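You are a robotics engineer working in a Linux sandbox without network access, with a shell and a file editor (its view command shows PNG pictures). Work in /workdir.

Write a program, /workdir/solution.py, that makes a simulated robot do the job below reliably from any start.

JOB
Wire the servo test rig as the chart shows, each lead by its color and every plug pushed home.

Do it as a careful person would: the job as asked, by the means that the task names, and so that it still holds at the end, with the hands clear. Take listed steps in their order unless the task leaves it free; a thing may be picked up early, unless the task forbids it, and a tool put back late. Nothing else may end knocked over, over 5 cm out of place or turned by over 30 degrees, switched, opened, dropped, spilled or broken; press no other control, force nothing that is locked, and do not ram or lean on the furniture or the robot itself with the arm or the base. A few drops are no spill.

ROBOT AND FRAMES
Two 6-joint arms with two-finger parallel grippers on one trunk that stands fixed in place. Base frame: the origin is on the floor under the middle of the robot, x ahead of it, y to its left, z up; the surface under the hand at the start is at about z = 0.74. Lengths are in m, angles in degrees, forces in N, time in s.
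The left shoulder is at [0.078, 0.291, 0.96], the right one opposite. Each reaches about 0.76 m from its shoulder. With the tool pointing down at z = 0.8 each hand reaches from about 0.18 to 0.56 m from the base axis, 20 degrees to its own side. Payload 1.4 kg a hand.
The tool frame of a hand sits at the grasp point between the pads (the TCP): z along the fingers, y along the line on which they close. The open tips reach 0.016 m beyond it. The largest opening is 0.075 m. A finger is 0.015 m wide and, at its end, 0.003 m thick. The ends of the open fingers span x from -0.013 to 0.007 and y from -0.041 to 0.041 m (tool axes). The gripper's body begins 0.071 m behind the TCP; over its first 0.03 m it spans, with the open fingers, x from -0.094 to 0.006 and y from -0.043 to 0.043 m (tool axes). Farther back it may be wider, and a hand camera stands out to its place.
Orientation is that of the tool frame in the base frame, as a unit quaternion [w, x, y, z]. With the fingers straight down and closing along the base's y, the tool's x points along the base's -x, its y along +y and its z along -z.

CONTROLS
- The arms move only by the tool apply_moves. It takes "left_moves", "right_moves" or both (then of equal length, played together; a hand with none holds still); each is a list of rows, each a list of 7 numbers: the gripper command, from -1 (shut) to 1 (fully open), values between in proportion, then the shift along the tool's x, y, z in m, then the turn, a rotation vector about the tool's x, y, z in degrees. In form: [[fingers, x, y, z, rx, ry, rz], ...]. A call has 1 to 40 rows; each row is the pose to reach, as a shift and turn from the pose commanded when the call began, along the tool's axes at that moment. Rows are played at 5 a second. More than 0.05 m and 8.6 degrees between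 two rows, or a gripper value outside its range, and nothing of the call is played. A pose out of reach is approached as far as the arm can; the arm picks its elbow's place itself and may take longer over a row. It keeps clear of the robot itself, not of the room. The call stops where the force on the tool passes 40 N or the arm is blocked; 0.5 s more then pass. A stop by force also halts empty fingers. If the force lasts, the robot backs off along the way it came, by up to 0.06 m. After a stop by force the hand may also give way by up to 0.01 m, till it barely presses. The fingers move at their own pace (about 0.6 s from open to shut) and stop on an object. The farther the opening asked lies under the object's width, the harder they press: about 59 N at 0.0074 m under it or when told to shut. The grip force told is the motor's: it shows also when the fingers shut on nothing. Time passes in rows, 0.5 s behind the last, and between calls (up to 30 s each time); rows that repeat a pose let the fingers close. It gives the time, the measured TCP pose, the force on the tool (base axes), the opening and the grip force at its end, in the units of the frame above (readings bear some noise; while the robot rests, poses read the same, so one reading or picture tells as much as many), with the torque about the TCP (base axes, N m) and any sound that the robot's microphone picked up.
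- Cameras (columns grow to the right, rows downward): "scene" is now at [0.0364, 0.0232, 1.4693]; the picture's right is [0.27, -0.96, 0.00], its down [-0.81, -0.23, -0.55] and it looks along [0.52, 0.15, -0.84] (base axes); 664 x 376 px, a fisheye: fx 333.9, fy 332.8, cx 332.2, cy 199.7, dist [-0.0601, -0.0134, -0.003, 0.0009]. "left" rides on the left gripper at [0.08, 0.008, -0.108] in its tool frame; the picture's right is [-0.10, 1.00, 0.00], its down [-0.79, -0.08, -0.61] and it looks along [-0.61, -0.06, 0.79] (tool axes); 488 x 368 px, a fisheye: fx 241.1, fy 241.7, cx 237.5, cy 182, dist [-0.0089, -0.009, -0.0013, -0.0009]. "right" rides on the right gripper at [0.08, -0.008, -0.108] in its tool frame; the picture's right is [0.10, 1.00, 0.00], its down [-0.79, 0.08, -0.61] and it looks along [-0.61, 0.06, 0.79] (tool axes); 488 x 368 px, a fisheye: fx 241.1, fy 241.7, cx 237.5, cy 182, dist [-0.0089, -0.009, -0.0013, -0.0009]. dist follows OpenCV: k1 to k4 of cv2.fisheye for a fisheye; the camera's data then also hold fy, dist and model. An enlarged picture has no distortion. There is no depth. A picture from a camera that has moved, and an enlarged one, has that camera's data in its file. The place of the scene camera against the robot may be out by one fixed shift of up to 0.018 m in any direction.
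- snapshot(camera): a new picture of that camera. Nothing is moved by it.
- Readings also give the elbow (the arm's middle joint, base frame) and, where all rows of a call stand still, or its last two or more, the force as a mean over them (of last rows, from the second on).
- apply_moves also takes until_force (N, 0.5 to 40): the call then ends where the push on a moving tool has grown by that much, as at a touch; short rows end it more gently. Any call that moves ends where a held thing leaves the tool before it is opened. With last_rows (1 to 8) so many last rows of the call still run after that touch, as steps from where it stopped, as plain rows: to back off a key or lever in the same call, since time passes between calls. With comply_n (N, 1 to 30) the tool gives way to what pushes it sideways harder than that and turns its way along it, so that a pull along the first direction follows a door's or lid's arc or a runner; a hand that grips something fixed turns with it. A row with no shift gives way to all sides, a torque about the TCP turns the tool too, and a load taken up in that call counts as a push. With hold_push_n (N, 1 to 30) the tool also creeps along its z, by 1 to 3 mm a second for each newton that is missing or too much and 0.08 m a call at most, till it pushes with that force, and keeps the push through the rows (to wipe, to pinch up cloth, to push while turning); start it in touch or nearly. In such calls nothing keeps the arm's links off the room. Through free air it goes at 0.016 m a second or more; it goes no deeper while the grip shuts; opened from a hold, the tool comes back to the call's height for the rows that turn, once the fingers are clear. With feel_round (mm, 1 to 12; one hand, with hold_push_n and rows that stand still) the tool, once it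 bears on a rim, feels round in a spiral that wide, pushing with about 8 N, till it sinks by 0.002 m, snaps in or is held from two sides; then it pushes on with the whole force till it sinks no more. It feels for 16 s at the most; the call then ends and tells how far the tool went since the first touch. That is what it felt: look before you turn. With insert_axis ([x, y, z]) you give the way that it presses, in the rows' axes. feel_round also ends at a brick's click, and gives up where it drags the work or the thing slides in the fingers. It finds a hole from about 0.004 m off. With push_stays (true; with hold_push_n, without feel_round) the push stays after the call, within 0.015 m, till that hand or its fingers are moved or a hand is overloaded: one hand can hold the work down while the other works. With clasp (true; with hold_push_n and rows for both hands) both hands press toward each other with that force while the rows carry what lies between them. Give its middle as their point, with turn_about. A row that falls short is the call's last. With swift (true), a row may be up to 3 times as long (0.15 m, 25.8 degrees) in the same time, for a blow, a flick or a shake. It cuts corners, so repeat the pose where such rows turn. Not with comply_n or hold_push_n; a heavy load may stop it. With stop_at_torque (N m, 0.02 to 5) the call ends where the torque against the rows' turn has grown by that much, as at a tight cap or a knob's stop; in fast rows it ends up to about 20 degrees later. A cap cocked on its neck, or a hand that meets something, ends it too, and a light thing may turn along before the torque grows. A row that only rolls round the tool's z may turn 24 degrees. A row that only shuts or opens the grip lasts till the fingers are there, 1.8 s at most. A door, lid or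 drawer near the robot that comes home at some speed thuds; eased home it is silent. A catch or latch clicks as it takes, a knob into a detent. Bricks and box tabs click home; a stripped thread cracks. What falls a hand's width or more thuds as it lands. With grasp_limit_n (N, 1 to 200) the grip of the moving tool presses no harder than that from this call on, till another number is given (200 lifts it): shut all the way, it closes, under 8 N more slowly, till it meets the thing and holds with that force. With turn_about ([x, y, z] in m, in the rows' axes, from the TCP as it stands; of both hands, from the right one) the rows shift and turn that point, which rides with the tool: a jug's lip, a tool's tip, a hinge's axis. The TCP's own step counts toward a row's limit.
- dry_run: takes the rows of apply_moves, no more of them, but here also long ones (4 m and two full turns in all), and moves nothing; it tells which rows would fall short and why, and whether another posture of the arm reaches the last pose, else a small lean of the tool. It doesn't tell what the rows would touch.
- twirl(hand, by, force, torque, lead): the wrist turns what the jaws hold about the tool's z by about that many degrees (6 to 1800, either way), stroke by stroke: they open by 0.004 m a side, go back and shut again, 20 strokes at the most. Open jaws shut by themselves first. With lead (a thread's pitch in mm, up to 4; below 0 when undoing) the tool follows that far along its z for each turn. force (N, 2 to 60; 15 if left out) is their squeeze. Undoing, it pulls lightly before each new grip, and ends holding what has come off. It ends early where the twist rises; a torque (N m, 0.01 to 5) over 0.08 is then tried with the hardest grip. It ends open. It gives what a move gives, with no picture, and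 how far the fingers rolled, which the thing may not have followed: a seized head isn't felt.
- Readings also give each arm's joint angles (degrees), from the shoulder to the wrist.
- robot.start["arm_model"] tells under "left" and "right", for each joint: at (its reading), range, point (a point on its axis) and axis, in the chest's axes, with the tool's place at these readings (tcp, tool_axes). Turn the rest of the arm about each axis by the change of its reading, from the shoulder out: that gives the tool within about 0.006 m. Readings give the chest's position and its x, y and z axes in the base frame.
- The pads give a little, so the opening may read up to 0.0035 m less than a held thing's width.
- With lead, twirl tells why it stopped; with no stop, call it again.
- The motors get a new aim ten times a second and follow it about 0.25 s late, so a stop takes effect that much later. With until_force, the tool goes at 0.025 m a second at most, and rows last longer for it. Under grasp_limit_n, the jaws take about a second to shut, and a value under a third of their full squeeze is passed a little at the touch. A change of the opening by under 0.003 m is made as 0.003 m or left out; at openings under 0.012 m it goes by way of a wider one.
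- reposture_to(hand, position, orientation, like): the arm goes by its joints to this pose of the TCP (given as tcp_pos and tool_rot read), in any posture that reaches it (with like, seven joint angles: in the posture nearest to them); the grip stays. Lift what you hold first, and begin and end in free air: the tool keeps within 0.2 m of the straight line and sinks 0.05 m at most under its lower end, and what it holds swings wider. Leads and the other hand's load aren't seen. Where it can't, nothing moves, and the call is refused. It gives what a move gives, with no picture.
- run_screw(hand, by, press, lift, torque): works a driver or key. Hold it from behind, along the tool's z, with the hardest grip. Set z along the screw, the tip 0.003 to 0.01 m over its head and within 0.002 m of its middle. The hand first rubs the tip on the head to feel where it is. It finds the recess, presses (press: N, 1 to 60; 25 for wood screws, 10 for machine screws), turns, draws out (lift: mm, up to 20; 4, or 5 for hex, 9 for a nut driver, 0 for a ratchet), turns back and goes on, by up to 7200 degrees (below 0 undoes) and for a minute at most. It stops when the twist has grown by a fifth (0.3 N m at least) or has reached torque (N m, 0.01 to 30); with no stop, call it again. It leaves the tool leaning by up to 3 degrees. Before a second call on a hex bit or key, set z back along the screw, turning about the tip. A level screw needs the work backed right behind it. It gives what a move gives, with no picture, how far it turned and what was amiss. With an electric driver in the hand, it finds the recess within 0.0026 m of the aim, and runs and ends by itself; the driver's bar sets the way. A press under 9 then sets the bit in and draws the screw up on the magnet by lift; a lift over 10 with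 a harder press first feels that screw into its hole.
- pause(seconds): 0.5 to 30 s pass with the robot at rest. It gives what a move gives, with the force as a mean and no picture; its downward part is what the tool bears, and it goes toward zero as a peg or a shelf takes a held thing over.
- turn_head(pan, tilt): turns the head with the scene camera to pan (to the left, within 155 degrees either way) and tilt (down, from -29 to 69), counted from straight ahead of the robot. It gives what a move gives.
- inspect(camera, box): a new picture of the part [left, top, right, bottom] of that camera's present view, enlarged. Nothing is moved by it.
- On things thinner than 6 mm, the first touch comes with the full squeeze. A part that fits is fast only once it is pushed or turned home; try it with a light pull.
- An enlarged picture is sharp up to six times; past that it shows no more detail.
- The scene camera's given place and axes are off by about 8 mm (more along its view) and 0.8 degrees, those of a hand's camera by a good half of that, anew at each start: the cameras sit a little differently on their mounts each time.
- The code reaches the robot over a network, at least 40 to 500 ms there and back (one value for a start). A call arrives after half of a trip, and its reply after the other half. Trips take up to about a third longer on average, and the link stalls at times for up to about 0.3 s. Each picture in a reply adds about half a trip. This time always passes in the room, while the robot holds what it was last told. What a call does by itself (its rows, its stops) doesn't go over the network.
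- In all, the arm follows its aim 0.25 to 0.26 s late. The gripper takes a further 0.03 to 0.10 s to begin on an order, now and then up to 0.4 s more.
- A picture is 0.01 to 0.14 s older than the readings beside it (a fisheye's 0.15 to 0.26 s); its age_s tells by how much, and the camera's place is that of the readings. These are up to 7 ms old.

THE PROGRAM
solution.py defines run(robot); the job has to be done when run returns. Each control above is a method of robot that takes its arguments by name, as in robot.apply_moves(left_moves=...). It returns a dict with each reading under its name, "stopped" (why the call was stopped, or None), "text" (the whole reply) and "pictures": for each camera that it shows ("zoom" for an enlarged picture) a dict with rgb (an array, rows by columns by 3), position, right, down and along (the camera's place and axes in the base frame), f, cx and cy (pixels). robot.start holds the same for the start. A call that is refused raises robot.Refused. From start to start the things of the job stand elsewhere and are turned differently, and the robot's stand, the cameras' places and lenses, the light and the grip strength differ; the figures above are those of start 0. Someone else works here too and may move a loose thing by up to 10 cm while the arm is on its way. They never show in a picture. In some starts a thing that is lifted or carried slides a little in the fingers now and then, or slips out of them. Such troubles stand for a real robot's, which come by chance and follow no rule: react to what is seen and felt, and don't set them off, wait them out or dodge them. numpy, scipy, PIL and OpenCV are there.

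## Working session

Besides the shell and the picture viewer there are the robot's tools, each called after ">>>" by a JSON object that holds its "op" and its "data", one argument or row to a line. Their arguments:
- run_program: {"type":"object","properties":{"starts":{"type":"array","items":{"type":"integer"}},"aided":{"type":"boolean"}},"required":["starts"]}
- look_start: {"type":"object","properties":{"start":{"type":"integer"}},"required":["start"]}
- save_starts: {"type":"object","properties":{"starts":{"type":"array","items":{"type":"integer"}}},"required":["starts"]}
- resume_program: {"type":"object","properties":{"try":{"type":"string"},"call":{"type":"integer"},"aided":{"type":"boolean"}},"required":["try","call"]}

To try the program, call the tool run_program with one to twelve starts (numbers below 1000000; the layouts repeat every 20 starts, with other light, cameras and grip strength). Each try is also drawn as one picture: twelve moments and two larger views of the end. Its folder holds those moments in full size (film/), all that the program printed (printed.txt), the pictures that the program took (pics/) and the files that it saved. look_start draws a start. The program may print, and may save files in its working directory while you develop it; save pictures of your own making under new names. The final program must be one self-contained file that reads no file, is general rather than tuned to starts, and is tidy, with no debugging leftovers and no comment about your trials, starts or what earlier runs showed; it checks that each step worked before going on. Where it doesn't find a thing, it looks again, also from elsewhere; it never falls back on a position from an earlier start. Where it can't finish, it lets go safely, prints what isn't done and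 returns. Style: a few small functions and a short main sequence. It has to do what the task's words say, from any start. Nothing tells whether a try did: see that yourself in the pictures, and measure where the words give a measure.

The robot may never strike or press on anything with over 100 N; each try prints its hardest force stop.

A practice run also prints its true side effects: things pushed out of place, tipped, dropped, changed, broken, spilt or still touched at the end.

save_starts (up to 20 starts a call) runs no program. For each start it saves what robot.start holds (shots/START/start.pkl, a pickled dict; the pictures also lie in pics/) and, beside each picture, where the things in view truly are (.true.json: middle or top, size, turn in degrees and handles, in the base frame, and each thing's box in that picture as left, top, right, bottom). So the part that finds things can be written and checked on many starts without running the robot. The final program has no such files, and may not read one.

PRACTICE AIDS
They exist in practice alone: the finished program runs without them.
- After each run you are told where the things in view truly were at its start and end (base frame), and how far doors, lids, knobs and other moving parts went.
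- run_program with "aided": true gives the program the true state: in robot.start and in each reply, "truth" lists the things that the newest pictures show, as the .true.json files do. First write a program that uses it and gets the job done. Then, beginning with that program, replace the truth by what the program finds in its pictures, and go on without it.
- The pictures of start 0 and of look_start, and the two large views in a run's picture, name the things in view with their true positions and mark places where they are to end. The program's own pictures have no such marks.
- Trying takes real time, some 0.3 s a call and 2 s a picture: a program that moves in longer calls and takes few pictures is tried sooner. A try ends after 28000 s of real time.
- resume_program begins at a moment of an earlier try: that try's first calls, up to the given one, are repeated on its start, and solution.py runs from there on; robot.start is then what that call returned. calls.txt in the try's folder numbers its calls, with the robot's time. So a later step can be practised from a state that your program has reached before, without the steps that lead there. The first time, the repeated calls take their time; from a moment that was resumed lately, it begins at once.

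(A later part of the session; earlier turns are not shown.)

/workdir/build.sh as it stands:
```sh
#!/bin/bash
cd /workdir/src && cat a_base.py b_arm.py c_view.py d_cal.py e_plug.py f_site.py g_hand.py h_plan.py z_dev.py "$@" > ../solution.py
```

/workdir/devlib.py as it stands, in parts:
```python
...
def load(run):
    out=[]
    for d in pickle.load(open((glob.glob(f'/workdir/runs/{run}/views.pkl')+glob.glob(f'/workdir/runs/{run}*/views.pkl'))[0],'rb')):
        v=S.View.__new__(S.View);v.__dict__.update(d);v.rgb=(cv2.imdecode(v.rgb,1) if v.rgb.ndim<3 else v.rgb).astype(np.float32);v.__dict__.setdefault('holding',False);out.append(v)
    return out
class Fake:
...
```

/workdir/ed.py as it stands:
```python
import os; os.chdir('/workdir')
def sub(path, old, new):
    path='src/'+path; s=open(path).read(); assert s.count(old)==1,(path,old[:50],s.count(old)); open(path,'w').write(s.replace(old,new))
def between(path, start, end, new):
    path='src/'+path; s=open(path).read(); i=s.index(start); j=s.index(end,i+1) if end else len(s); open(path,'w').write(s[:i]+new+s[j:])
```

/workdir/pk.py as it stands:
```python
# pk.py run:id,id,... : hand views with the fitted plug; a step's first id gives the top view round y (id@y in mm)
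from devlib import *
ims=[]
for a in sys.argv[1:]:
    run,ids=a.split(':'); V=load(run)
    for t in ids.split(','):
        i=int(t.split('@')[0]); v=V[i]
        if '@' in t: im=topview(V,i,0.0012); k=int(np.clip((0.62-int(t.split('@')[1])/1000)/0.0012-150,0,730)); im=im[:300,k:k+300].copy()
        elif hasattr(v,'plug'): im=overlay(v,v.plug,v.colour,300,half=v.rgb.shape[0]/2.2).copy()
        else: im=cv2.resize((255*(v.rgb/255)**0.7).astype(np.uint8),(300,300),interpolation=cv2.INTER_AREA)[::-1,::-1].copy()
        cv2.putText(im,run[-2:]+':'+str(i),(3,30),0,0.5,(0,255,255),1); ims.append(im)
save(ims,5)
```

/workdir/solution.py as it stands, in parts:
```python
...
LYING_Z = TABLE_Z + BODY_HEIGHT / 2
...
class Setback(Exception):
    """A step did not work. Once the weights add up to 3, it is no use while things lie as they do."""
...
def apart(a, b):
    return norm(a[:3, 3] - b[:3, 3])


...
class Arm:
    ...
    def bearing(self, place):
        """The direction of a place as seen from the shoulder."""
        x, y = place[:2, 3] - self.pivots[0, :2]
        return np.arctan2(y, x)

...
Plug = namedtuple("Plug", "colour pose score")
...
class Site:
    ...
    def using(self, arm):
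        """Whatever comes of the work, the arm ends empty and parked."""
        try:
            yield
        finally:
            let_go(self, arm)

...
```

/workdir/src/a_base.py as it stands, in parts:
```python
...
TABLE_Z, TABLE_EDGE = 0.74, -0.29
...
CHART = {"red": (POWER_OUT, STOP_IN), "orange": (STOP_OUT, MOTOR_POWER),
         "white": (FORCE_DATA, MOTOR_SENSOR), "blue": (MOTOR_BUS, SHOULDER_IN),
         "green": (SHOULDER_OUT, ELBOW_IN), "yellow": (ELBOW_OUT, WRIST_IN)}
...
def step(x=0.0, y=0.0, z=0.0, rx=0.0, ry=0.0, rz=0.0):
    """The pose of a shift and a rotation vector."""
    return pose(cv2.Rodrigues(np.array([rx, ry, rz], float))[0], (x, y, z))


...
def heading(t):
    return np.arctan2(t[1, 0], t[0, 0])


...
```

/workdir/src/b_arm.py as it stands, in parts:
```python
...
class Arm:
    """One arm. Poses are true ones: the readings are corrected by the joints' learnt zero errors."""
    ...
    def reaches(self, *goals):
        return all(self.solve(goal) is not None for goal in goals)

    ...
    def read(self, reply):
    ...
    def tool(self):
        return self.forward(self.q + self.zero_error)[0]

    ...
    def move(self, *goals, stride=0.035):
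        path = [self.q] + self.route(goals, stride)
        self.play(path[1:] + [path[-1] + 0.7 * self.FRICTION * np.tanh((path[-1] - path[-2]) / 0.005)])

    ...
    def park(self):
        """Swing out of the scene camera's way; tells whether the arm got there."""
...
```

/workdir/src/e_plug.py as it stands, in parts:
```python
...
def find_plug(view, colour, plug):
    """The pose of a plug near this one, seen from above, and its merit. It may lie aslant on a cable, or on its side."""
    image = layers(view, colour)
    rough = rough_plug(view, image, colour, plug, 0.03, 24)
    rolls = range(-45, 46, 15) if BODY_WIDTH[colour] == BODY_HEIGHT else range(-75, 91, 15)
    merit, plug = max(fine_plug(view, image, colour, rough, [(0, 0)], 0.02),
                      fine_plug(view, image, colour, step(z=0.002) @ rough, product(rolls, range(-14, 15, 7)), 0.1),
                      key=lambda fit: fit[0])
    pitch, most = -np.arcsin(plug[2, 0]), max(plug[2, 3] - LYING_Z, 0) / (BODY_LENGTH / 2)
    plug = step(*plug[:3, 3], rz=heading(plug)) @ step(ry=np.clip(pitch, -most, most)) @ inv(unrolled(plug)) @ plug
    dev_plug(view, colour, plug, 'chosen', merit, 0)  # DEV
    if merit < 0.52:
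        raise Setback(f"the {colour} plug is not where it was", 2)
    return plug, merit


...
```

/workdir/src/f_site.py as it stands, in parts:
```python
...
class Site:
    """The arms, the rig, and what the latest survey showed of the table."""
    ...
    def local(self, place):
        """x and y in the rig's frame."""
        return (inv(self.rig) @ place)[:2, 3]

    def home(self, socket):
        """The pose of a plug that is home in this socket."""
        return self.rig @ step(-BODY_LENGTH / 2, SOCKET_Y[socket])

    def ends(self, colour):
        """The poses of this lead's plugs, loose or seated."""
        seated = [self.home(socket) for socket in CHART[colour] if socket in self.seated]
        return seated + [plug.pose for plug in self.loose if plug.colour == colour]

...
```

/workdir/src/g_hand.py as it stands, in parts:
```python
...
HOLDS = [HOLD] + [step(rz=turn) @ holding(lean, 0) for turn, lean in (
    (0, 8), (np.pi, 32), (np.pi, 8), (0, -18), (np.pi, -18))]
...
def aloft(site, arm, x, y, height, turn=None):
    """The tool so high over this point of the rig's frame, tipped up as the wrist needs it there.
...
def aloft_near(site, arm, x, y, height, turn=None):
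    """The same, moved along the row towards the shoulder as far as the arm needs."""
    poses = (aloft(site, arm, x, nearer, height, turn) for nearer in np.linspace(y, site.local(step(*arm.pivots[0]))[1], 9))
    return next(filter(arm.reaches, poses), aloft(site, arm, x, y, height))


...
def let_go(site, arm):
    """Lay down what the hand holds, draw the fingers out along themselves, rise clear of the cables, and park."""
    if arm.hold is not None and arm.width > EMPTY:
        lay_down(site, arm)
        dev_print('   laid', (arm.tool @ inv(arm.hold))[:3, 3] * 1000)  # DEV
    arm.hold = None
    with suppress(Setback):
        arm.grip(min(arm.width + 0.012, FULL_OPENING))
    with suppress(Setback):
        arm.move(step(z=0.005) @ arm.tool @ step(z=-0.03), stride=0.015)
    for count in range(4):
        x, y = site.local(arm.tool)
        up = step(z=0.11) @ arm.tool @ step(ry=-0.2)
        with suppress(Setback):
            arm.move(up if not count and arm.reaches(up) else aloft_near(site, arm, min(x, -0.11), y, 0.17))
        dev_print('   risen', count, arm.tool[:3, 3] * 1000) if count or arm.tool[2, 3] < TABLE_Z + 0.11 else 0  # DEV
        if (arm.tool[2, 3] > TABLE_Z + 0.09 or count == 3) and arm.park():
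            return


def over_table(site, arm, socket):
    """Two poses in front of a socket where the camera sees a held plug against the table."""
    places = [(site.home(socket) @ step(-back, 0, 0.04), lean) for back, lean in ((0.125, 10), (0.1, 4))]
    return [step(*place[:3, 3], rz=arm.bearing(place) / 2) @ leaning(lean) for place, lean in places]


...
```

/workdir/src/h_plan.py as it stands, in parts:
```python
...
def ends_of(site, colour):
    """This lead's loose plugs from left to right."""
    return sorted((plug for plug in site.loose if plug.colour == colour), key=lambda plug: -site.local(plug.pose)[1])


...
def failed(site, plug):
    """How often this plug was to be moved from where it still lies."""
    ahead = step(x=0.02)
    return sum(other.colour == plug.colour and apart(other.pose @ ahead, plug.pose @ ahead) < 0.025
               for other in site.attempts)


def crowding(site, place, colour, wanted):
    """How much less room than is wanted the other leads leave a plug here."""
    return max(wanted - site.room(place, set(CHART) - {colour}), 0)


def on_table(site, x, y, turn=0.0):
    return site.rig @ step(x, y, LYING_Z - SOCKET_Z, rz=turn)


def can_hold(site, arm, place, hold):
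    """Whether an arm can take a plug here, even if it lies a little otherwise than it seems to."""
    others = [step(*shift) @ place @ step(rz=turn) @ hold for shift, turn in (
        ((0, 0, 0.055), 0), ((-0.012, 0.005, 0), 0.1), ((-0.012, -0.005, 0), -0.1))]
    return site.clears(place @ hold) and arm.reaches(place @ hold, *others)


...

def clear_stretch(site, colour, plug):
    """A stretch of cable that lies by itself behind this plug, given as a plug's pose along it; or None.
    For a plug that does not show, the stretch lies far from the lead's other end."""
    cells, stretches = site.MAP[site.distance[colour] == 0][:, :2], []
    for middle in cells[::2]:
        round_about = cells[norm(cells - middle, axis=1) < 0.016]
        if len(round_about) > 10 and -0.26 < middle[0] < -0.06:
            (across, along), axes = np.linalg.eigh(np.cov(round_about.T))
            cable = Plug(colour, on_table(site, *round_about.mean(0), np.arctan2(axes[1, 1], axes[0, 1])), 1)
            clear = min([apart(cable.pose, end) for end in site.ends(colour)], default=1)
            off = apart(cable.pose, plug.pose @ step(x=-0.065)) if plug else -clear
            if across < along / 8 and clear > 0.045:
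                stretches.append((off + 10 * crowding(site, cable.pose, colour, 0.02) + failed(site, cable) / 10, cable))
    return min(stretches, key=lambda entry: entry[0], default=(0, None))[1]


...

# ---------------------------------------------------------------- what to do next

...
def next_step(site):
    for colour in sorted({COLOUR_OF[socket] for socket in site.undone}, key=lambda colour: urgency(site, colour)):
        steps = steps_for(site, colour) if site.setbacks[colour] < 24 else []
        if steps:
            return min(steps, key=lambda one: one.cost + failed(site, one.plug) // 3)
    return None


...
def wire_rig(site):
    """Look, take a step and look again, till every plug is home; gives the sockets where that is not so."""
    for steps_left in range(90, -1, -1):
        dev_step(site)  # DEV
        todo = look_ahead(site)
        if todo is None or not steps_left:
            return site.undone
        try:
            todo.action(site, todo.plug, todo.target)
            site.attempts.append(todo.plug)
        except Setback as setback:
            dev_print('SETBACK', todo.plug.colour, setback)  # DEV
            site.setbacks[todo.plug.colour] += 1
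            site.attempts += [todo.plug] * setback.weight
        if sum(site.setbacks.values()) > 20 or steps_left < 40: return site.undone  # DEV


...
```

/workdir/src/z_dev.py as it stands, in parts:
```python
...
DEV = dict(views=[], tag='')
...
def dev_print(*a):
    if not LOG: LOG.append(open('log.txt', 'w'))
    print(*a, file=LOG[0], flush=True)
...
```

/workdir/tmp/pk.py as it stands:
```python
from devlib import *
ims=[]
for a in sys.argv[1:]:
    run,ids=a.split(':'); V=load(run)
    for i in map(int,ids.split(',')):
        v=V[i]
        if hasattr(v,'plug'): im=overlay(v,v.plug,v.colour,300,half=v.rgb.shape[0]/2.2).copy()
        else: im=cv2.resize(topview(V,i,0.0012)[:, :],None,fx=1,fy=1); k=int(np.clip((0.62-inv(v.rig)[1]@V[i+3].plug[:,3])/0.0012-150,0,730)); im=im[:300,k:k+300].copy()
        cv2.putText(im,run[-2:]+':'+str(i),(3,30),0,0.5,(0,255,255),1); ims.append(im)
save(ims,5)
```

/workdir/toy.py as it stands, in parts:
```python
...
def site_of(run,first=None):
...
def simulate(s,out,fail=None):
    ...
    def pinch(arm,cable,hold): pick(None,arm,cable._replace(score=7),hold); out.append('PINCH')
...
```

View /workdir/tmp/a.png

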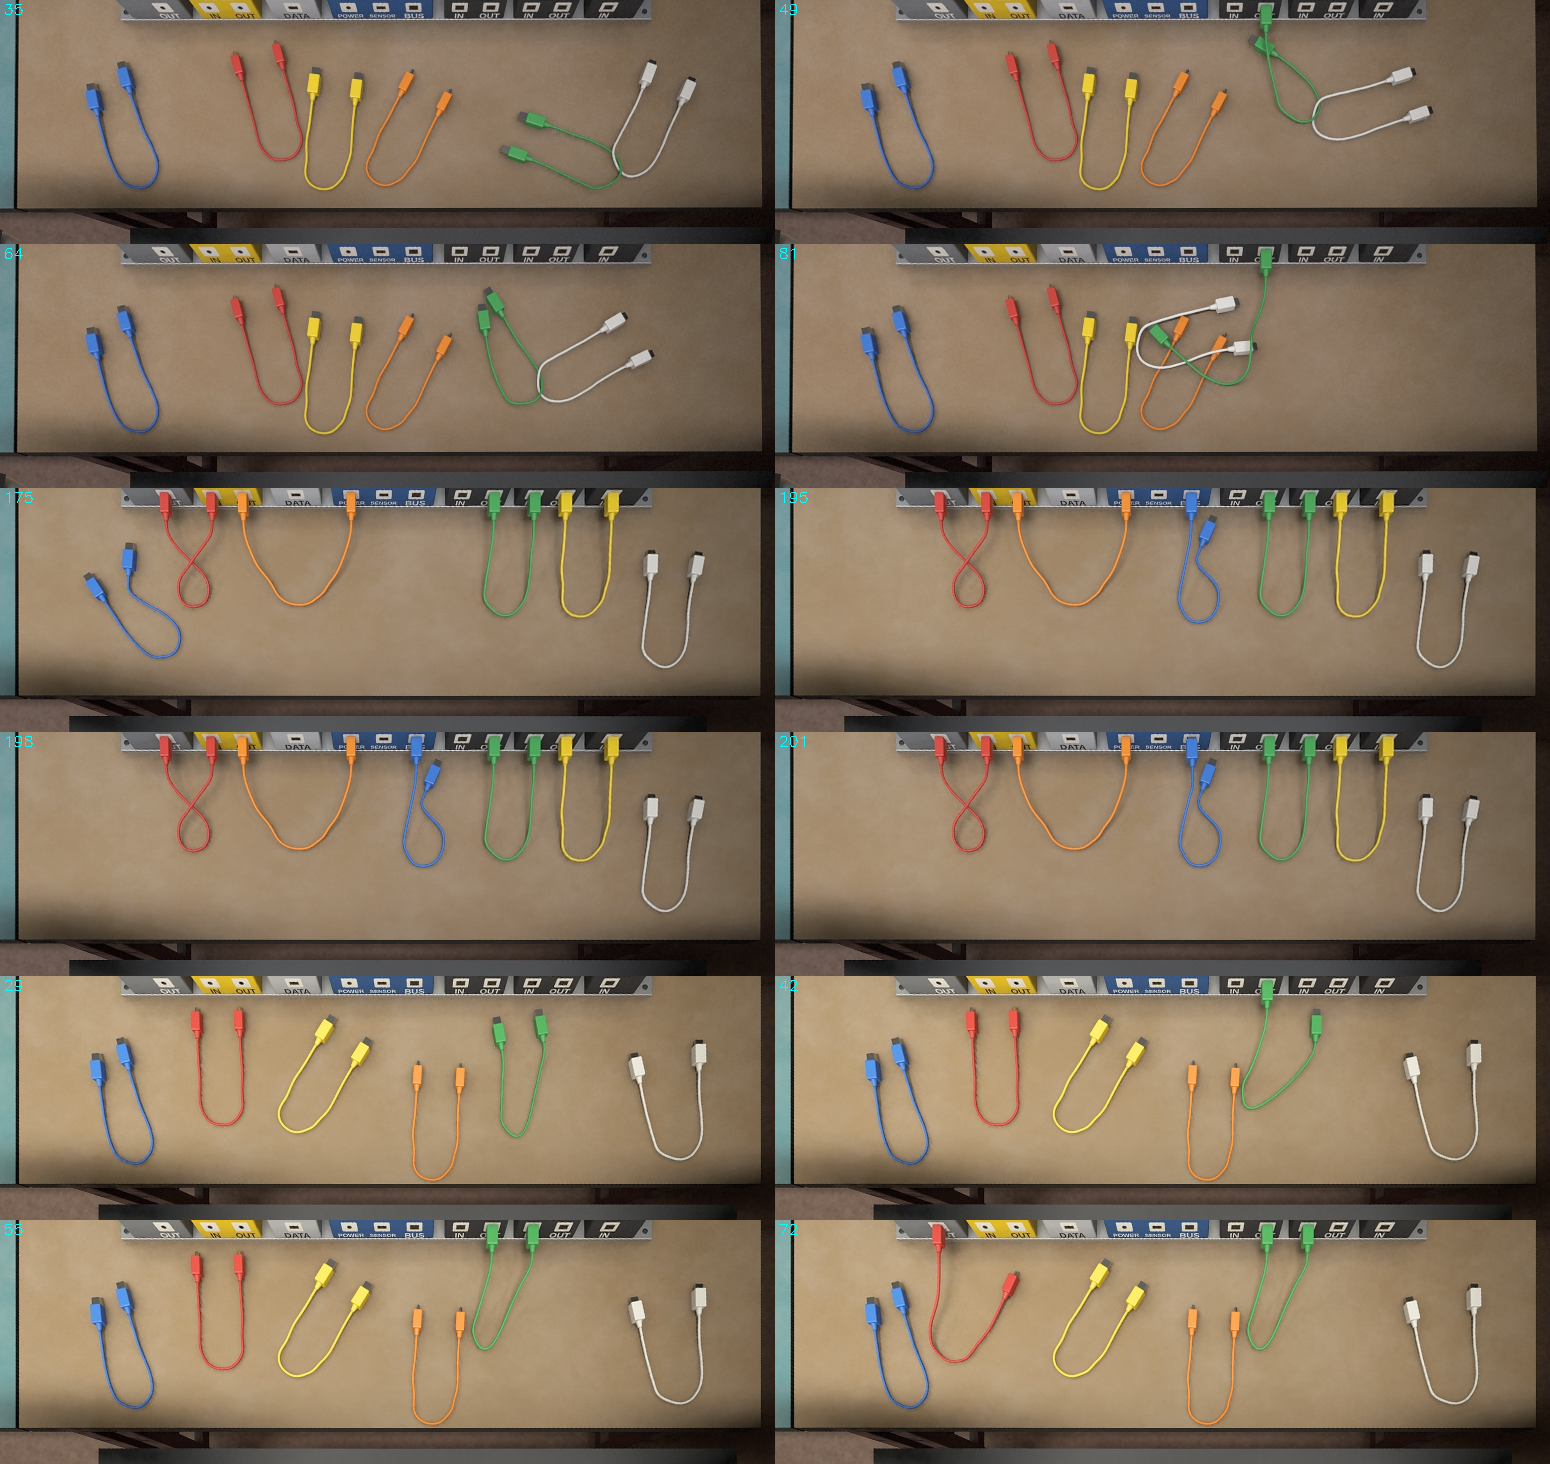

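```bash
cd /workdir && cat > tmp/nearz.py <<'E'
import re,glob,sys,numpy as np
R=[]
for f in sorted(glob.glob('runs/02[89]*/log.txt')+glob.glob('runs/03*/log.txt')):
    h=None
    for l in open(f):
        m=re.match(r'   (chosen|find0.02) #(\d+) (\w+) score (\S+) share (\S+) \[(.*?)\] \[(.*?)\]',l)
        if l.startswith('STEP'): h=None
        if m:
            p=np.array(m[6].split(),float); a=np.array(m[7].split(),float)
            if m[1]=='chosen': h=(p,a,float(m[4]))
            elif h is not None: last=(f[5:16],int(m[2]),m[3],(float(m[4])+float(m[5]))/2,p-h[0],a[1]-h[1][1],h[2],h[0][2])
        if h is not None and (l.startswith('   width') or 'stopped in row 2' in l): R.append(last+('stop' if 'stopped' in l else '',)); h=None
dz=np.array([r[4][2] for r in R]); me=np.array([r[3] for r in R])
for lo,hi in ((0,.65),(.65,.75),(.75,.85),(.85,1.1)):
    k=(me>=lo)&(me<hi); print(lo,hi,k.sum(),np.percentile(dz[k],[0,5,25,50,75,95,100]).round(1))
for r in R:
    if r[4][2]<-2 or r[-1]: print(r[0],r[1],r[2],round(r[3],2),r[4].round(1),round(r[5],1),r[6],r[7],r[8])
E
python3 tmp/nearz.py; ./py pk.py 030_start92:199,200,201
```

```text
0 0.65 41 [-3.  -1.8 -1.2 -0.5  0.6  3.9  4.9]
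0.65 0.75 204 [-2.9 -2.  -0.9 -0.1  0.9  2.7  4.5]
0.75 0.85 232 [-3.8 -1.8 -0.7 -0.   0.9  2.7 10.5]
0.85 1.1 193 [-4.9 -1.8 -0.5  0.3  1.2  2.8  4.7]
028_start67 34 white 0.71 [ 0.7  0.1 -2.7] 0.9 0.91 747.75 
028_start67 113 yellow 0.79 [ 1.6  0.5 -2.2] 0.4 0.93 748.38 
028_start71 201 white 0.75 [ 2.  -1.8 -2.7] 1.8 0.91 748.88 
028_start72 42 white 0.67 [ 2.4 -4.7 -2.1] 0.6 0.96 745.58 
028_start75 91 red 0.8 [ 1.9  0.6 -2. ] -1.2 0.91 747.9 
028_start75 179 white 0.76 [ 3.7  0.7 -3.8] 0.6 0.91 750.68 
029_start40 22 blue 0.9 [ 0.5 -0.7 -2.4] -3.0 0.91 753.07 
029_start42 102 yellow 0.95 [-2.9  1.2 -2.1] -1.1 0.89 754.27 
029_start46 43 green 0.8 [ 0.3  2.1 -2.5] -1.5 0.91 748.41 
029_start46 93 white 0.77 [ 1.7  2.2 -3.3] -1.9 0.75 753.52 
029_start46 272 blue 0.7 [ 8.1  2.4 -2.3] -2.2 0.95 746.73 
029_start53 129 orange 0.81 [-3.7  6.6 -3.1] -5.1 0.92 752.33 
029_start53 152 orange 0.84 [-0.9  0.6 -2.6] 0.3 0.92 754.49 
029_start54 29 blue 0.71 [ 1.4  0.6 -2.1] 0.6 0.97 747.39 stop
029_start54 66 blue 0.75 [ 0.7  0.4 -2.5] -0.4 0.87 752.75 
029_start54 188 white 0.63 [ 0.9 -1.  -2.2] -0.8 0.9 749.35 
029_start57 24 white 0.71 [ 1.3 -0.4 -2.2] -1.2 0.91 746.28 
029_start57 181 yellow 0.97 [ 0.4  1.2 -2.1] 0.8 0.91 747.97 
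029_start59 35 white 0.69 [ 1.1  1.2 -2.1] 0.0 0.9 746.72 
029_start59 175 blue 0.96 [ 2.1  3.4 -2.1] 13.4 0.78 754.01 
030_start86 41 green 0.73 [ 0.9  1.  -2.9] -0.3 0.92 748.64 
030_start86 159 yellow 0.94 [ 0.9  0.3 -2.5] 0.1 0.95 748.8 
030_start86 179 orange 0.94 [ 1.2 -2.5 -4.9] -1.3 0.85 755.84 
030_start89 97 yellow 0.82 [-0.4 -0.2 -2.8] -0.9 0.86 753.86 
030_start92 201 white 0.6 [ 8.4  1.3 -3. ] -4.2 0.94 743.77 stop
030_start94 125 yellow 0.88 [ 2.5  0.1 -2.2] -1.3 0.88 749.12 
030_start94 167 orange 0.85 [ 2.2 -1.3 -3. ] 0.2 0.86 750.18 
030_start97 173 orange 0.86 [ 2.6  0.4 -2.1] 1.3 0.94 748.51 
030_start97 248 white 0.68 [ 2.5 -0.9 -2.4] 1.3 0.93 750.84 
```

View /workdir/tmp/a.png

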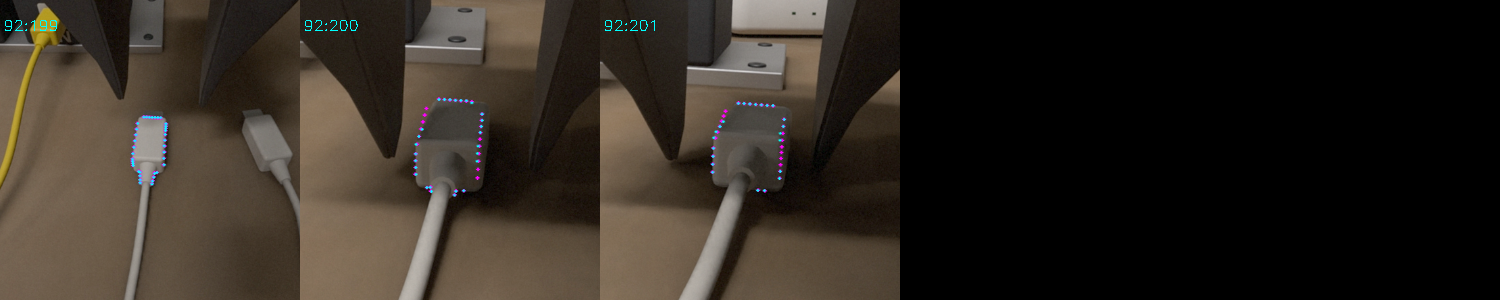

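```bash
cd /workdir && awk '/view 199 /,/SETBACK/' runs/030_start93/log.txt | grep -vE "seats|find0" | cut -c1-130;  awk '/view 198 /,/SETBACK/' runs/030_start98/log.txt | grep -vE "seats|find0" | cut -c1-130 | tail -22; grep -h FELT runs/030*/log.txt | tr -d '[]' | awk '{a[$3]=a[$3]" "int($4*10)/10} END{for(k in a) print k,a[k]}'; grep -h "^   hold \[" runs/030*/log.txt | tr -d '[]' | awk '($2>3||$2<-3||$6>4||$6<-4)'
```

```text
STEP t 1365.2 view 199 wired [0, 1, 2, 4, 5, 6, 7, 8, 9, 10, 11]
WIRE white [-133.  121.] -> 3 left bearing -20 0 0
   chosen #202 white score 0.90 share 0.00 [372.17 116.23 750.46] [90.44  5.14] 40.2
   pick miss 0 [ 1.38 -1.58  4.38 -0.51 -4.87 -0.15]
   pick miss 1 [ -6.89   2.46  -2.43   2.45  -0.18 -14.51]
   pick miss 2 [11.7   0.01 -2.21  0.93  0.07 -6.2 ]
   pick miss 3 [-8.99  0.96  0.6   1.13 -5.89 -5.61]
   pick miss 4 [ 0.18  0.   -0.99  0.16 -5.42 -1.  ]
   width 0.0158
   hold #208 white score 3.30 share -2.60 [373.71 135.27 802.38] [-0.35 12.23] -14.4
   hold #209 white score 3.30 share -2.60 [395.15 139.57 802.87] [ 0.23 18.5 ] -12.5
   hold [ 3.19  0.   -3.05  0.    9.45  0.  ] 0.0158
   rig fit 210 21 21 med 0.033 bias 0.17 [-0.09  0.65 -1.18 -0.1   0.21 -0.18]
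   rig fit 211 21 22 med 0.018 bias 0.16 [ 0.3  -1.19 -1.74 -0.01  0.1   0.16]
   line [-0.15 -0.02 -0.14 -0.35 -0.05  0.02] hit [-1.1   7.57]
   swung to [-0.08 -1.1   7.57]
   rig fit 212 4 4 med 0.006 bias 0.02 [ 1.41  0.23  0.   -0.   -0.    0.01]
   rig fit 212 4 4 med 0.023 bias -0.02 [-3.5   0.23 -0.   -0.06  0.01 -0.01]
   tip [-10.26   1.81   3.36]
   FELT left white [-10.26   1.81   3.36]
   laid [437.67 141.2  754.87]
SETBACK white the white plug does not meet the plate
   chosen #201 white score 0.88 share 0.00 [388.28  86.5  753.87] [39.22  0.45] -50.3
   pick miss 0 [ 5.58  1.87  7.29 -0.11  6.28 -9.35]
   pick miss 1 [ 7.42  7.95  2.55  0.72 -6.43 13.78]
   pick miss 2 [-2.21 -3.59 -1.13 -0.61 -6.19 11.31]
   pick miss 3 [-13.14  -4.1    7.38  -0.53   2.43   5.68]
   pick miss 4 [11.95 -0.44 -6.02  0.12 -1.89 -0.54]
   pick miss 5 [ 5.55 -0.14  1.58  0.47  0.11 -0.33]
   pick miss 6 [ 2.69  2.36 -0.68  0.41  1.63 -2.26]
   width 0.016
   hold #209 white score 1.50 share 2.40 [379.05 153.14 801.53] [-0.3  22.54] -12.9
   hold #210 white score 1.50 share 2.40 [400.63 156.82 802.2 ] [ 0.38 28.63] -10.9
   hold [ 1.49  0.   -1.7   0.   -0.79  0.  ] 0.0156
   rig fit 211 18 19 med 0.021 bias -0.03 [ 0.8  -1.06 -1.25  0.05 -0.06 -0.08]
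   rig fit 212 17 19 med 0.023 bias -0.03 [ 0.48 -1.05 -1.39  0.01 -0.02  0.25]
   line [-0.07  0.    0.03 -0.45 -0.11 -0.08] hit [-0.19  8.1 ]
   swung to [-0.1  -0.19  8.1 ]
   rig fit 213 9 9 med 0.008 bias 0.10 [ 0.72  0.8   0.64 -0.   -0.    0.01]
   rig fit 213 9 9 med 0.008 bias 0.10 [ 0.72 -0.2  -1.35  0.01 -0.01  0.05]
   tip [-9.35  2.09  2.02]
   FELT left white [-9.35  2.09  2.02]
   laid [441.79 159.79 751.21]
SETBACK white the white plug does not meet the plate
orange  -2.2 -2.2 1.1 0.1 -1.1 -0.4 -1 -0.9 -1 -0.9 -1.4 -0.7 -1.8 -1.6 -5.5 -1.7 -3.2 -1.5 -0.5 -2.2 0 -1.3 -3.2 -2.3
red  0.7 -1.1 3.2 -1.6 -0.8 -0.2 -1.4 0.2 -0.1 -0.1 -1.8 -0.4 0.5 -0.4 2.5 0.3 -2 -1.2 -3.4 -1.5 -2.7 -0.1 -0.4 -0.5
white  -3.5 -2.1 -4 -0.6 -4.5 -3 -2.4 -3.2 -3.1 -1.8 0.8 -0.9 -2.5 -2.8 -8.2 -5.2 -3 -3.7 -10.2 -4.4 -3.3 -4.1 -3.4 -3.3 -3.4 -9.3 -2.7 -3.2 -3.6
yellow  0 -2.3 -7.5 -1.5 -2.3 -3.3 -1.6 -3.5 -4 -1.6 -1.5 -3.3 -2.7 -2.3 -2.8 -1.3 -0.4 -2.8 -0.8 -5.7 -3.2 -3.1 -3.4 -6 -2.9
blue  -0.3 1.7 0 1.2 0.9 -5.6 -2.1 0.1 -2.1 -0.3 -1.7 0.2 -1.1 -1 -2.5 2 -1.8 -1.5 -3.7 -4.5 -1.2 -1.4 -0.7 -2 0.4 -1.5 -0.3 -1.2
green  -1.2 -2 -1.8 -2.6 -1 -3.9 -1.8 -2.4 -1.6 -4.6 -1.8 -1.9 0 -0.9 -1.9 -2 -0.7 -3.8 -3.7 -0.7 -1.1 -2.4 -2 -1.8 -2.6
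   hold -5.14  0.    1.91  0.    0.16  0.   0.0157
   hold -3.63  0.02  1.2   0.   -0.83  0.   0.0157
   hold -3.67  0.02  1.31  0.   -1.47  0.   0.0157
   hold  2.    0.   -0.8   0.   -4.39  0.   0.016
   hold  4.87  0.   -4.    0.   -4.01  0.   0.0158
   hold  4.94  0.   -1.7   0.   -2.51  0.   0.0157
   hold  3.33  0.   -0.54  0.   -0.54  0.   0.0157
   hold  2.17  0.    1.91  0.   -4.82  0.   0.0158
   hold -1.04  0.    0.83  0.   -5.08  0.   0.0158
   hold  3.02  0.   -1.15  0.   -3.3   0.   0.0158
   hold  3.92  0.   -1.57  0.   -1.55  0.   0.0158
   hold  3.19  0.   -3.05  0.    9.45  0.   0.0158
   hold  4.55  0.   -1.4   0.   -1.06  0.   0.0159
   hold  0.96  0.   -2.19  0.    4.09  0.   0.0129
```

```bash
cd /workdir && cat > tmp/e2.py <<'E'
import sys; sys.path.insert(0,'/workdir')
from ed import *
between('g_hand.py','    for count in range(4):\n        x, y = site.local(arm.tool)','def over_table','''    for count in range(4):
        x, y = site.local(arm.tool)
        ups = [step(ahead, 0, 0.11) @ arm.tool @ step(ry=lean) for ahead in (0, 0.03, 0.06) for lean in (-0.2, 0, 0.2)]
        ups.insert(1, aloft_near(site, arm, min(x, -0.11), y, 0.17))
        with suppress(Setback):
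            arm.move(*list(filter(arm.reaches, ups))[count:count + 1])
        dev_print('   risen', count, arm.tool[:3, 3] * 1000) if count or arm.tool[2, 3] < TABLE_Z + 0.11 else 0  # DEV
        if (arm.tool[2, 3] > TABLE_Z + 0.09 or count == 3) and arm.park():
            return


''')
sub('h_plan.py','''    For a plug that does not show, the stretch lies far from the lead's other end."""
    cells, stretches = site.MAP[site.distance[colour] == 0][:, :2], []
''','''    For a plug that does not show, the stretch lies far from the lead's other end. It never tugs at a seated plug."""
    cells, stretches = site.MAP[site.distance[colour] == 0][:, :2], []
    fast = [site.home(socket) @ step(x=-back) for socket in site.seated & set(CHART[colour]) for back in (0.06, 0.1, 0.14)]
''')
sub('h_plan.py','for end in site.ends(colour)], default=1)','for end in site.ends(colour) + fast], default=1)')
sub('h_plan.py','if across < along / 8 and clear > 0.045:','if across < along / 8 and clear > 0.045 and (not fast or 0 < off < 0.035):')
E
python3 tmp/e2.py && ./build.sh && cat > tmp/q.py <<'E'
from devlib import *
import re
# every place where the hand can lie down: is there a way up?
for run in ('030_start92','030_start84','030_start93'):
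    V=load(run); site=Site.__new__(Site); site.rig=V[-1].rig; site.seated=set(); r=Fake(int(run[-2:])%20)
    for side in ('left','right'):
        arm=Arm(r,side); arm.zero_error=[v for v in V if getattr(v,'side',None)==side][-1].zero
        n=0; first=Counter(); rng=np.random.default_rng(0)
        while n<150:
            place=on_table(site,rng.uniform(-0.26,-0.04),rng.uniform(-0.55,0.55),rng.normal(0,0.9)); hold=HOLDS[rng.choice([0,0,0,1,2,3,4,5])]
            if not arm.reaches(place@hold) or not can_hold(site,arm,place,hold): continue
            n+=1; tool=place@hold; b=step(z=0.005)@tool@step(z=-0.03); tool=b if arm.reaches(b) else tool
            x,y=site.local(tool)
            ups=[step(a,0,0.11)@tool@step(ry=l) for a in (0,0.03,0.06) for l in (-0.2,0,0.2)]; ups.insert(1,aloft_near(site,arm,min(x,-0.11),y,0.17))
            k=next((i for i,u in enumerate(ups) if arm.reaches(u)),None); first[k]+=1
            if k is None: print('   none',place[:2,3],np.degrees(heading(place)).round(),[h is hold for h in HOLDS].index(True))
        print(run,side,dict(first),flush=True)
E
timeout 500 ./py tmp/q.py
```

```text
030_start92 left {1: 5, 0: 142, 2: 3}
030_start92 right {0: 142, 2: 5, 1: 3}
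030_start84 left {0: 138, 2: 7, 1: 5}
030_start84 right {0: 140, 2: 4, 1: 6}
030_start93 left {0: 143, 1: 7}
030_start93 right {0: 142, 1: 8}
```

```bash
cd /workdir && cat > final.sh <<'E'
#!/bin/bash
cd /workdir/src && cat a_base.py b_arm.py c_view.py d_cal.py e_plug.py f_site.py g_hand.py h_plan.py | grep -v '# DEV$' > ../solution.py
E
chmod +x final.sh && ./final.sh && wc -l solution.py && grep -n "dev\b\|dev_\|DEV[^I]" solution.py; python3 -m pyflakes solution.py 2>&1 | head; awk 'length>120{print FILENAME": "FNR": "length}' solution.py | tr '\n' ' '; cat > tmp/unused.py <<'E'
import ast,re,collections
s=open('/workdir/solution.py').read(); t=ast.parse(s)
words=collections.Counter(re.findall(r'[A-Za-z_]\w*',s))
names=set()
for n in ast.walk(t):
    if isinstance(n,(ast.FunctionDef,ast.ClassDef)): names.add(n.name)
    if isinstance(n,ast.alias): names.add(n.asname or n.name)
    if isinstance(n,ast.Name) and isinstance(n.ctx,ast.Store): names.add(n.id)
    if isinstance(n,ast.Attribute) and isinstance(n.ctx,ast.Store): names.add(n.attr)
print([n for n in names if words[n]<2])
for f in ast.walk(t):
    if isinstance(f,ast.FunctionDef):
        st={n.id for n in ast.walk(f) if isinstance(n,ast.Name) and isinstance(n.ctx,ast.Store)}|{a.arg for a in f.args.args}
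        ld={n.id for n in ast.walk(f) if isinstance(n,ast.Name) and isinstance(n.ctx,ast.Load)}
        if st-ld-{'_','self'}: print(f.name,st-ld-{'_','self'})
print(sorted(((f.end_lineno-f.lineno+1,f.name) for f in ast.walk(t) if isinstance(f,ast.FunctionDef)),reverse=True)[:12])
E
python3 tmp/unused.py
```

```text
1559 solution.py
python3.13: No module named pyflakes
solution.py: 668: 121 solution.py: 961: 124 solution.py: 1402: 123 solution.py: 1411: 121 solution.py: 1421: 125 solution.py: 1422: 129 ['run']
[(30, 'fit_plug'), (26, 'calibrate'), (23, 'match_plates'), (22, 'fit_rig'), (21, 'transfer'), (20, 'learn_errors'), (20, 'find_fingertips'), (20, 'drag'), (19, 'take'), (19, 'held_edges'), (19, '__init__'), (18, 'find_edges')]
```

View /workdir/runs/030_start94/film.png

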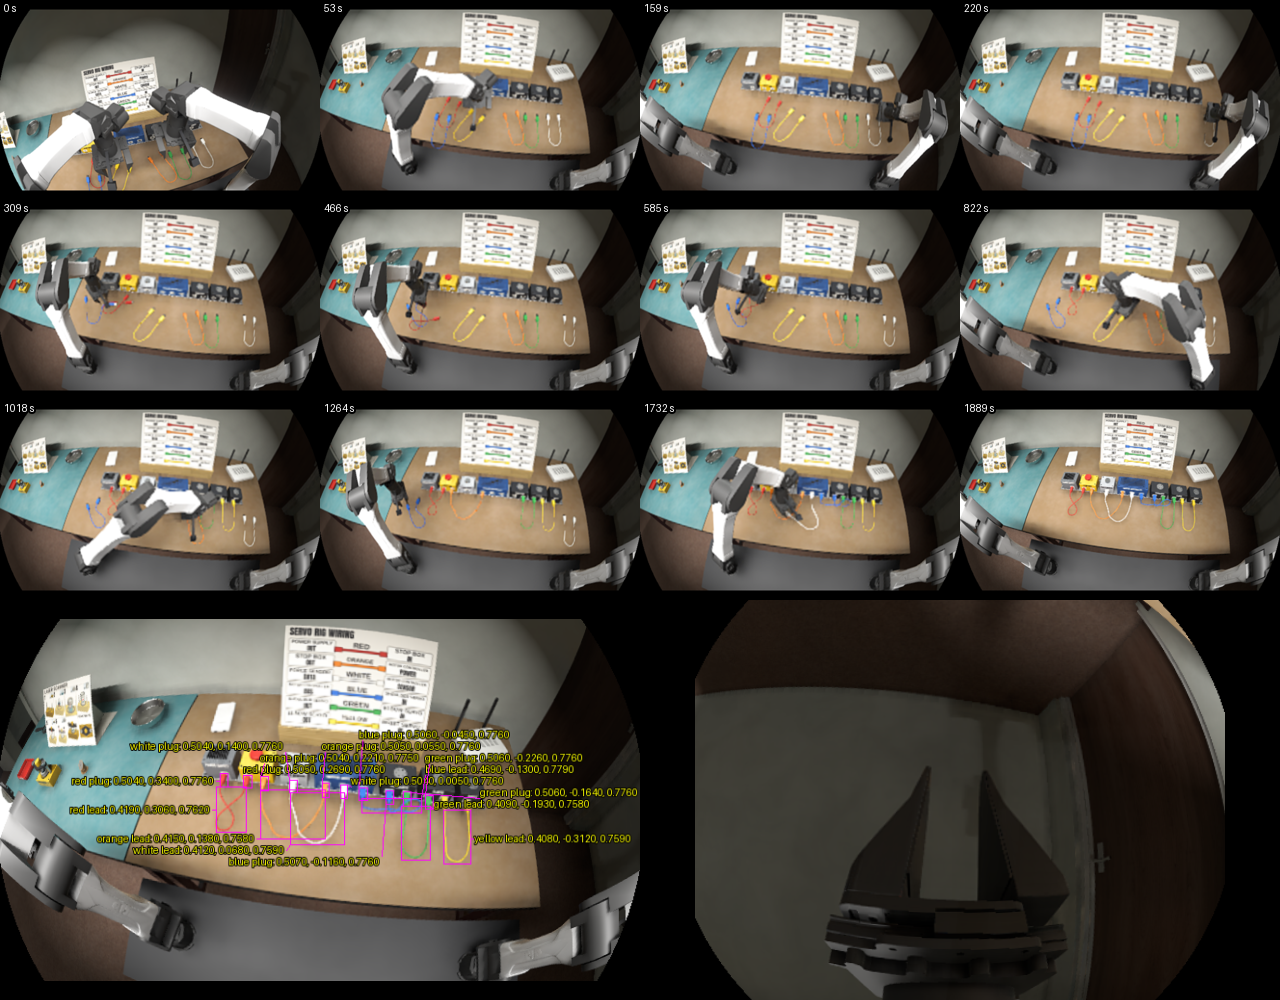

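```bash
cd /workdir && cat > tmp/e3.py <<'E'
import sys; sys.path.insert(0,'/workdir')
from ed import *
sub('e_plug.py','"""The pose of a plug near this one, seen from above, and its merit. It may lie aslant on a cable, or on its side."""','"""The pose and merit of a plug near this one, seen from above. It may lie aslant on a cable, or on its side."""')
sub('g_hand.py','''    poses = (aloft(site, arm, x, nearer, height, turn) for nearer in np.linspace(y, site.local(step(*arm.pivots[0]))[1], 9))
''','''    shoulder = site.local(step(*arm.pivots[0]))[1]
    poses = (aloft(site, arm, x, nearer, height, turn) for nearer in np.linspace(y, shoulder, 9))
''')
between('h_plan.py','def clear_stretch','# ---------------------------------------------------------------- what to do next','''def stretches(site, colour):
    """The short pieces of this lead's cable that lie by themselves, each given as a plug's pose along it."""
    cells = site.MAP[site.distance[colour] == 0][:, :2]
    for middle in cells[::2]:
        round_about = cells[norm(cells - middle, axis=1) < 0.016]
        if len(round_about) > 10 and -0.26 < middle[0] < -0.06:
            (across, along), axes = np.linalg.eigh(np.cov(round_about.T))
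            if across < along / 8:
                yield Plug(colour, on_table(site, *round_about.mean(0), np.arctan2(axes[1, 1], axes[0, 1])), 1)


def clear_stretch(site, colour, plug):
    """The best stretch for dragging this plug, or None: one just behind it, which tugs at no seated plug.
    For a plug that does not show, one far from the lead's other end."""
    seated, options = site.seated & set(CHART[colour]), []
    fast = [site.home(socket) @ step(x=-back) for socket in seated for back in (0.06, 0.1, 0.14)]
    for cable in stretches(site, colour):
        clear = min([apart(cable.pose, end) for end in site.ends(colour) + fast], default=1)
        off = apart(cable.pose, plug.pose @ step(x=-0.065)) if plug else -clear
        if clear > 0.045 and (not fast or 0 < off < 0.035):
            options.append((off + 10 * crowding(site, cable.pose, colour, 0.02) + failed(site, cable) / 10, cable))
    return min(options, key=lambda option: option[0], default=(0, None))[1]


def drag_cost(site, cable, plug, shift):
    """A dragged plug should trail, meet no other lead, and end in mid-table, well off its own other end."""
    place, pushed = shift @ plug.pose, shift[:3, 3].dot((plug.pose - cable.pose)[:3, 3]) > 0.002
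    way = [step(*share * shift[:3, 3]) @ cable.pose for share in (0.3, 0.6, 1)]
    crowded = crowding(site, place, plug.colour, 0.035) + max(crowding(site, on, plug.colour, 0.02) for on in way)
    spread = sum(abs(apart(place, end) - 0.15) for end in site.ends(plug.colour) if end is not plug.pose)
    x, y = site.local(place)
    return 5 * crowded + 0.1 * pushed + spread + abs(x + 0.12) / 2 + (abs(y) > 0.54)


def drag(site, cable, plug):
    """Draw a plug that cannot be taken a little way over the table by its cable."""
    shifts = [step(0.08 * np.cos(angle), 0.08 * np.sin(angle)) for angle in np.arange(12) * np.pi / 6]
    shifts.sort(key=partial(drag_cost, site, cable, plug))
    arms = sorted(site.arms, key=lambda arm: abs(arm.bearing(cable.pose)))
    for shift, hold, arm, flip in product(shifts[:6], (HOLDS[1], HOLDS[4]), arms, (0, np.pi)):
        place = cable.pose @ step(rz=flip)
        if can_hold(site, arm, step(z=TABLE_Z - LYING_Z) @ place, hold) and can_hold(site, arm, shift @ place, hold):
            dev_print('DRAG', cable.colour, site.local(plug.pose) * 1000, 'at', site.local(cable.pose) * 1000, 'by', shift[:2, 3] * 1000, arm.side)  # DEV
            with site.using(arm):
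                pinch(arm, cable._replace(pose=place), hold)
                site.resets[plug.colour] += 1
                return arm.move(step(z=0.012) @ place @ hold, step(z=0.012) @ shift @ place @ hold, stride=0.012)
    raise Setback(f"no hand can take the {cable.colour} cable", 3)


''')
sub('h_plan.py','''        except Setback as setback:
            dev_print('SETBACK', todo.plug.colour, setback)  # DEV
            site.setbacks[todo.plug.colour] += 1
            site.attempts += [todo.plug] * setback.weight
''','''        except (Setback, ValueError) as setback:              # the second: a fit to a picture broke down
            dev_print('SETBACK', todo.plug.colour, repr(setback) if isinstance(setback, ValueError) else setback)  # DEV
            site.setbacks[todo.plug.colour] += 1
            site.attempts += [todo.plug] * getattr(setback, "weight", 1)
''')
E
python3 tmp/e3.py && ./final.sh && awk 'length>120{print FILENAME": "FNR": "length}' solution.py; python3 tmp/unused.py | head -3; ./build.sh; cat > tmp/q.py <<'E'
from toy import *
for run,first,colour in (('030_start86',49,'green'),('030_start94',195,'blue'),('029_start46',57,'green'),('030_start97',53,'green'),('030_start97',87,'green')):
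    s=site_of(run,first); out=[]; t=time.time()
    ends=ends_of(s,colour); s.attempts+=ends*3; s.begun=colour
    for _ in range(5):
        n=next_step(s); print(run,first,getattr(n.action,'__name__','transfer'),(s.local(n.plug.pose)*1000).round(),n.cost); break
    simulate(s,out); print('    ','; '.join(out[:5]),'|',len(s.wired),'%.0fs'%(time.time()-t),flush=True)
E
timeout 560 ./py tmp/q.py
```

```text
['run']
[(30, 'fit_plug'), (26, 'calibrate'), (23, 'match_plates'), (22, 'fit_rig'), (21, 'transfer'), (20, 'learn_errors'), (20, 'find_fingertips'), (19, 'take'), (19, 'held_edges'), (19, '__init__'), (18, 'find_edges'), (17, 'let_go')]
030_start86 49 drag [ -84. -216.] 0.85
     !green no hand can ta; DRAG g [ -4. -16.] at [ -9. -22.] by [-8.  0.]; r:G9(-16); r0 W -40>-49,-9/0; r0 W -38>-41,-9/0 | 12 13s
030_start94 195 rewire [-15. -42.] 0.9
     PULL; r:B6(-4)H-9@1; r:B7(-10); r:W5(-49)H+12@1; l:W3(12) | 12 3s
029_start46 57 drag [ -81. -217.] 0.85
     !green no hand can ta; !green no hand can ta; DRAG g [ -4. -17.] at [-10. -23.] by [-4.  7.]; r:G9(-9); r0 W -40>-49,-9/0 | 12 13s
030_start97 53 drag [-168. -262.] 0.85
     DRAG g [-10. -25.] at [-17. -26.] by [ 0. -8.]; r:G8(-33)H-16@-16; r1 G -30>-20,-9/0; r:G9(-20); l:R0(26) | 12 46s
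030_start97 87 drag [ -94. -192.] 0.85
     DRAG g [ -9. -24.] at [ -9. -19.] by [-0.  8.]; l1 G -16>-19,-9/0; r:G9(-19); l:R0(26); l:R1(19) | 12 55s
```

```bash
cd /workdir && ./final.sh && python3 -c "import ast;ast.parse(open('solution.py').read())" && grep -c "DEV$" solution.py; cp solution.py old/sol_031.py; cp -r src old/src12
```

```text
0
```

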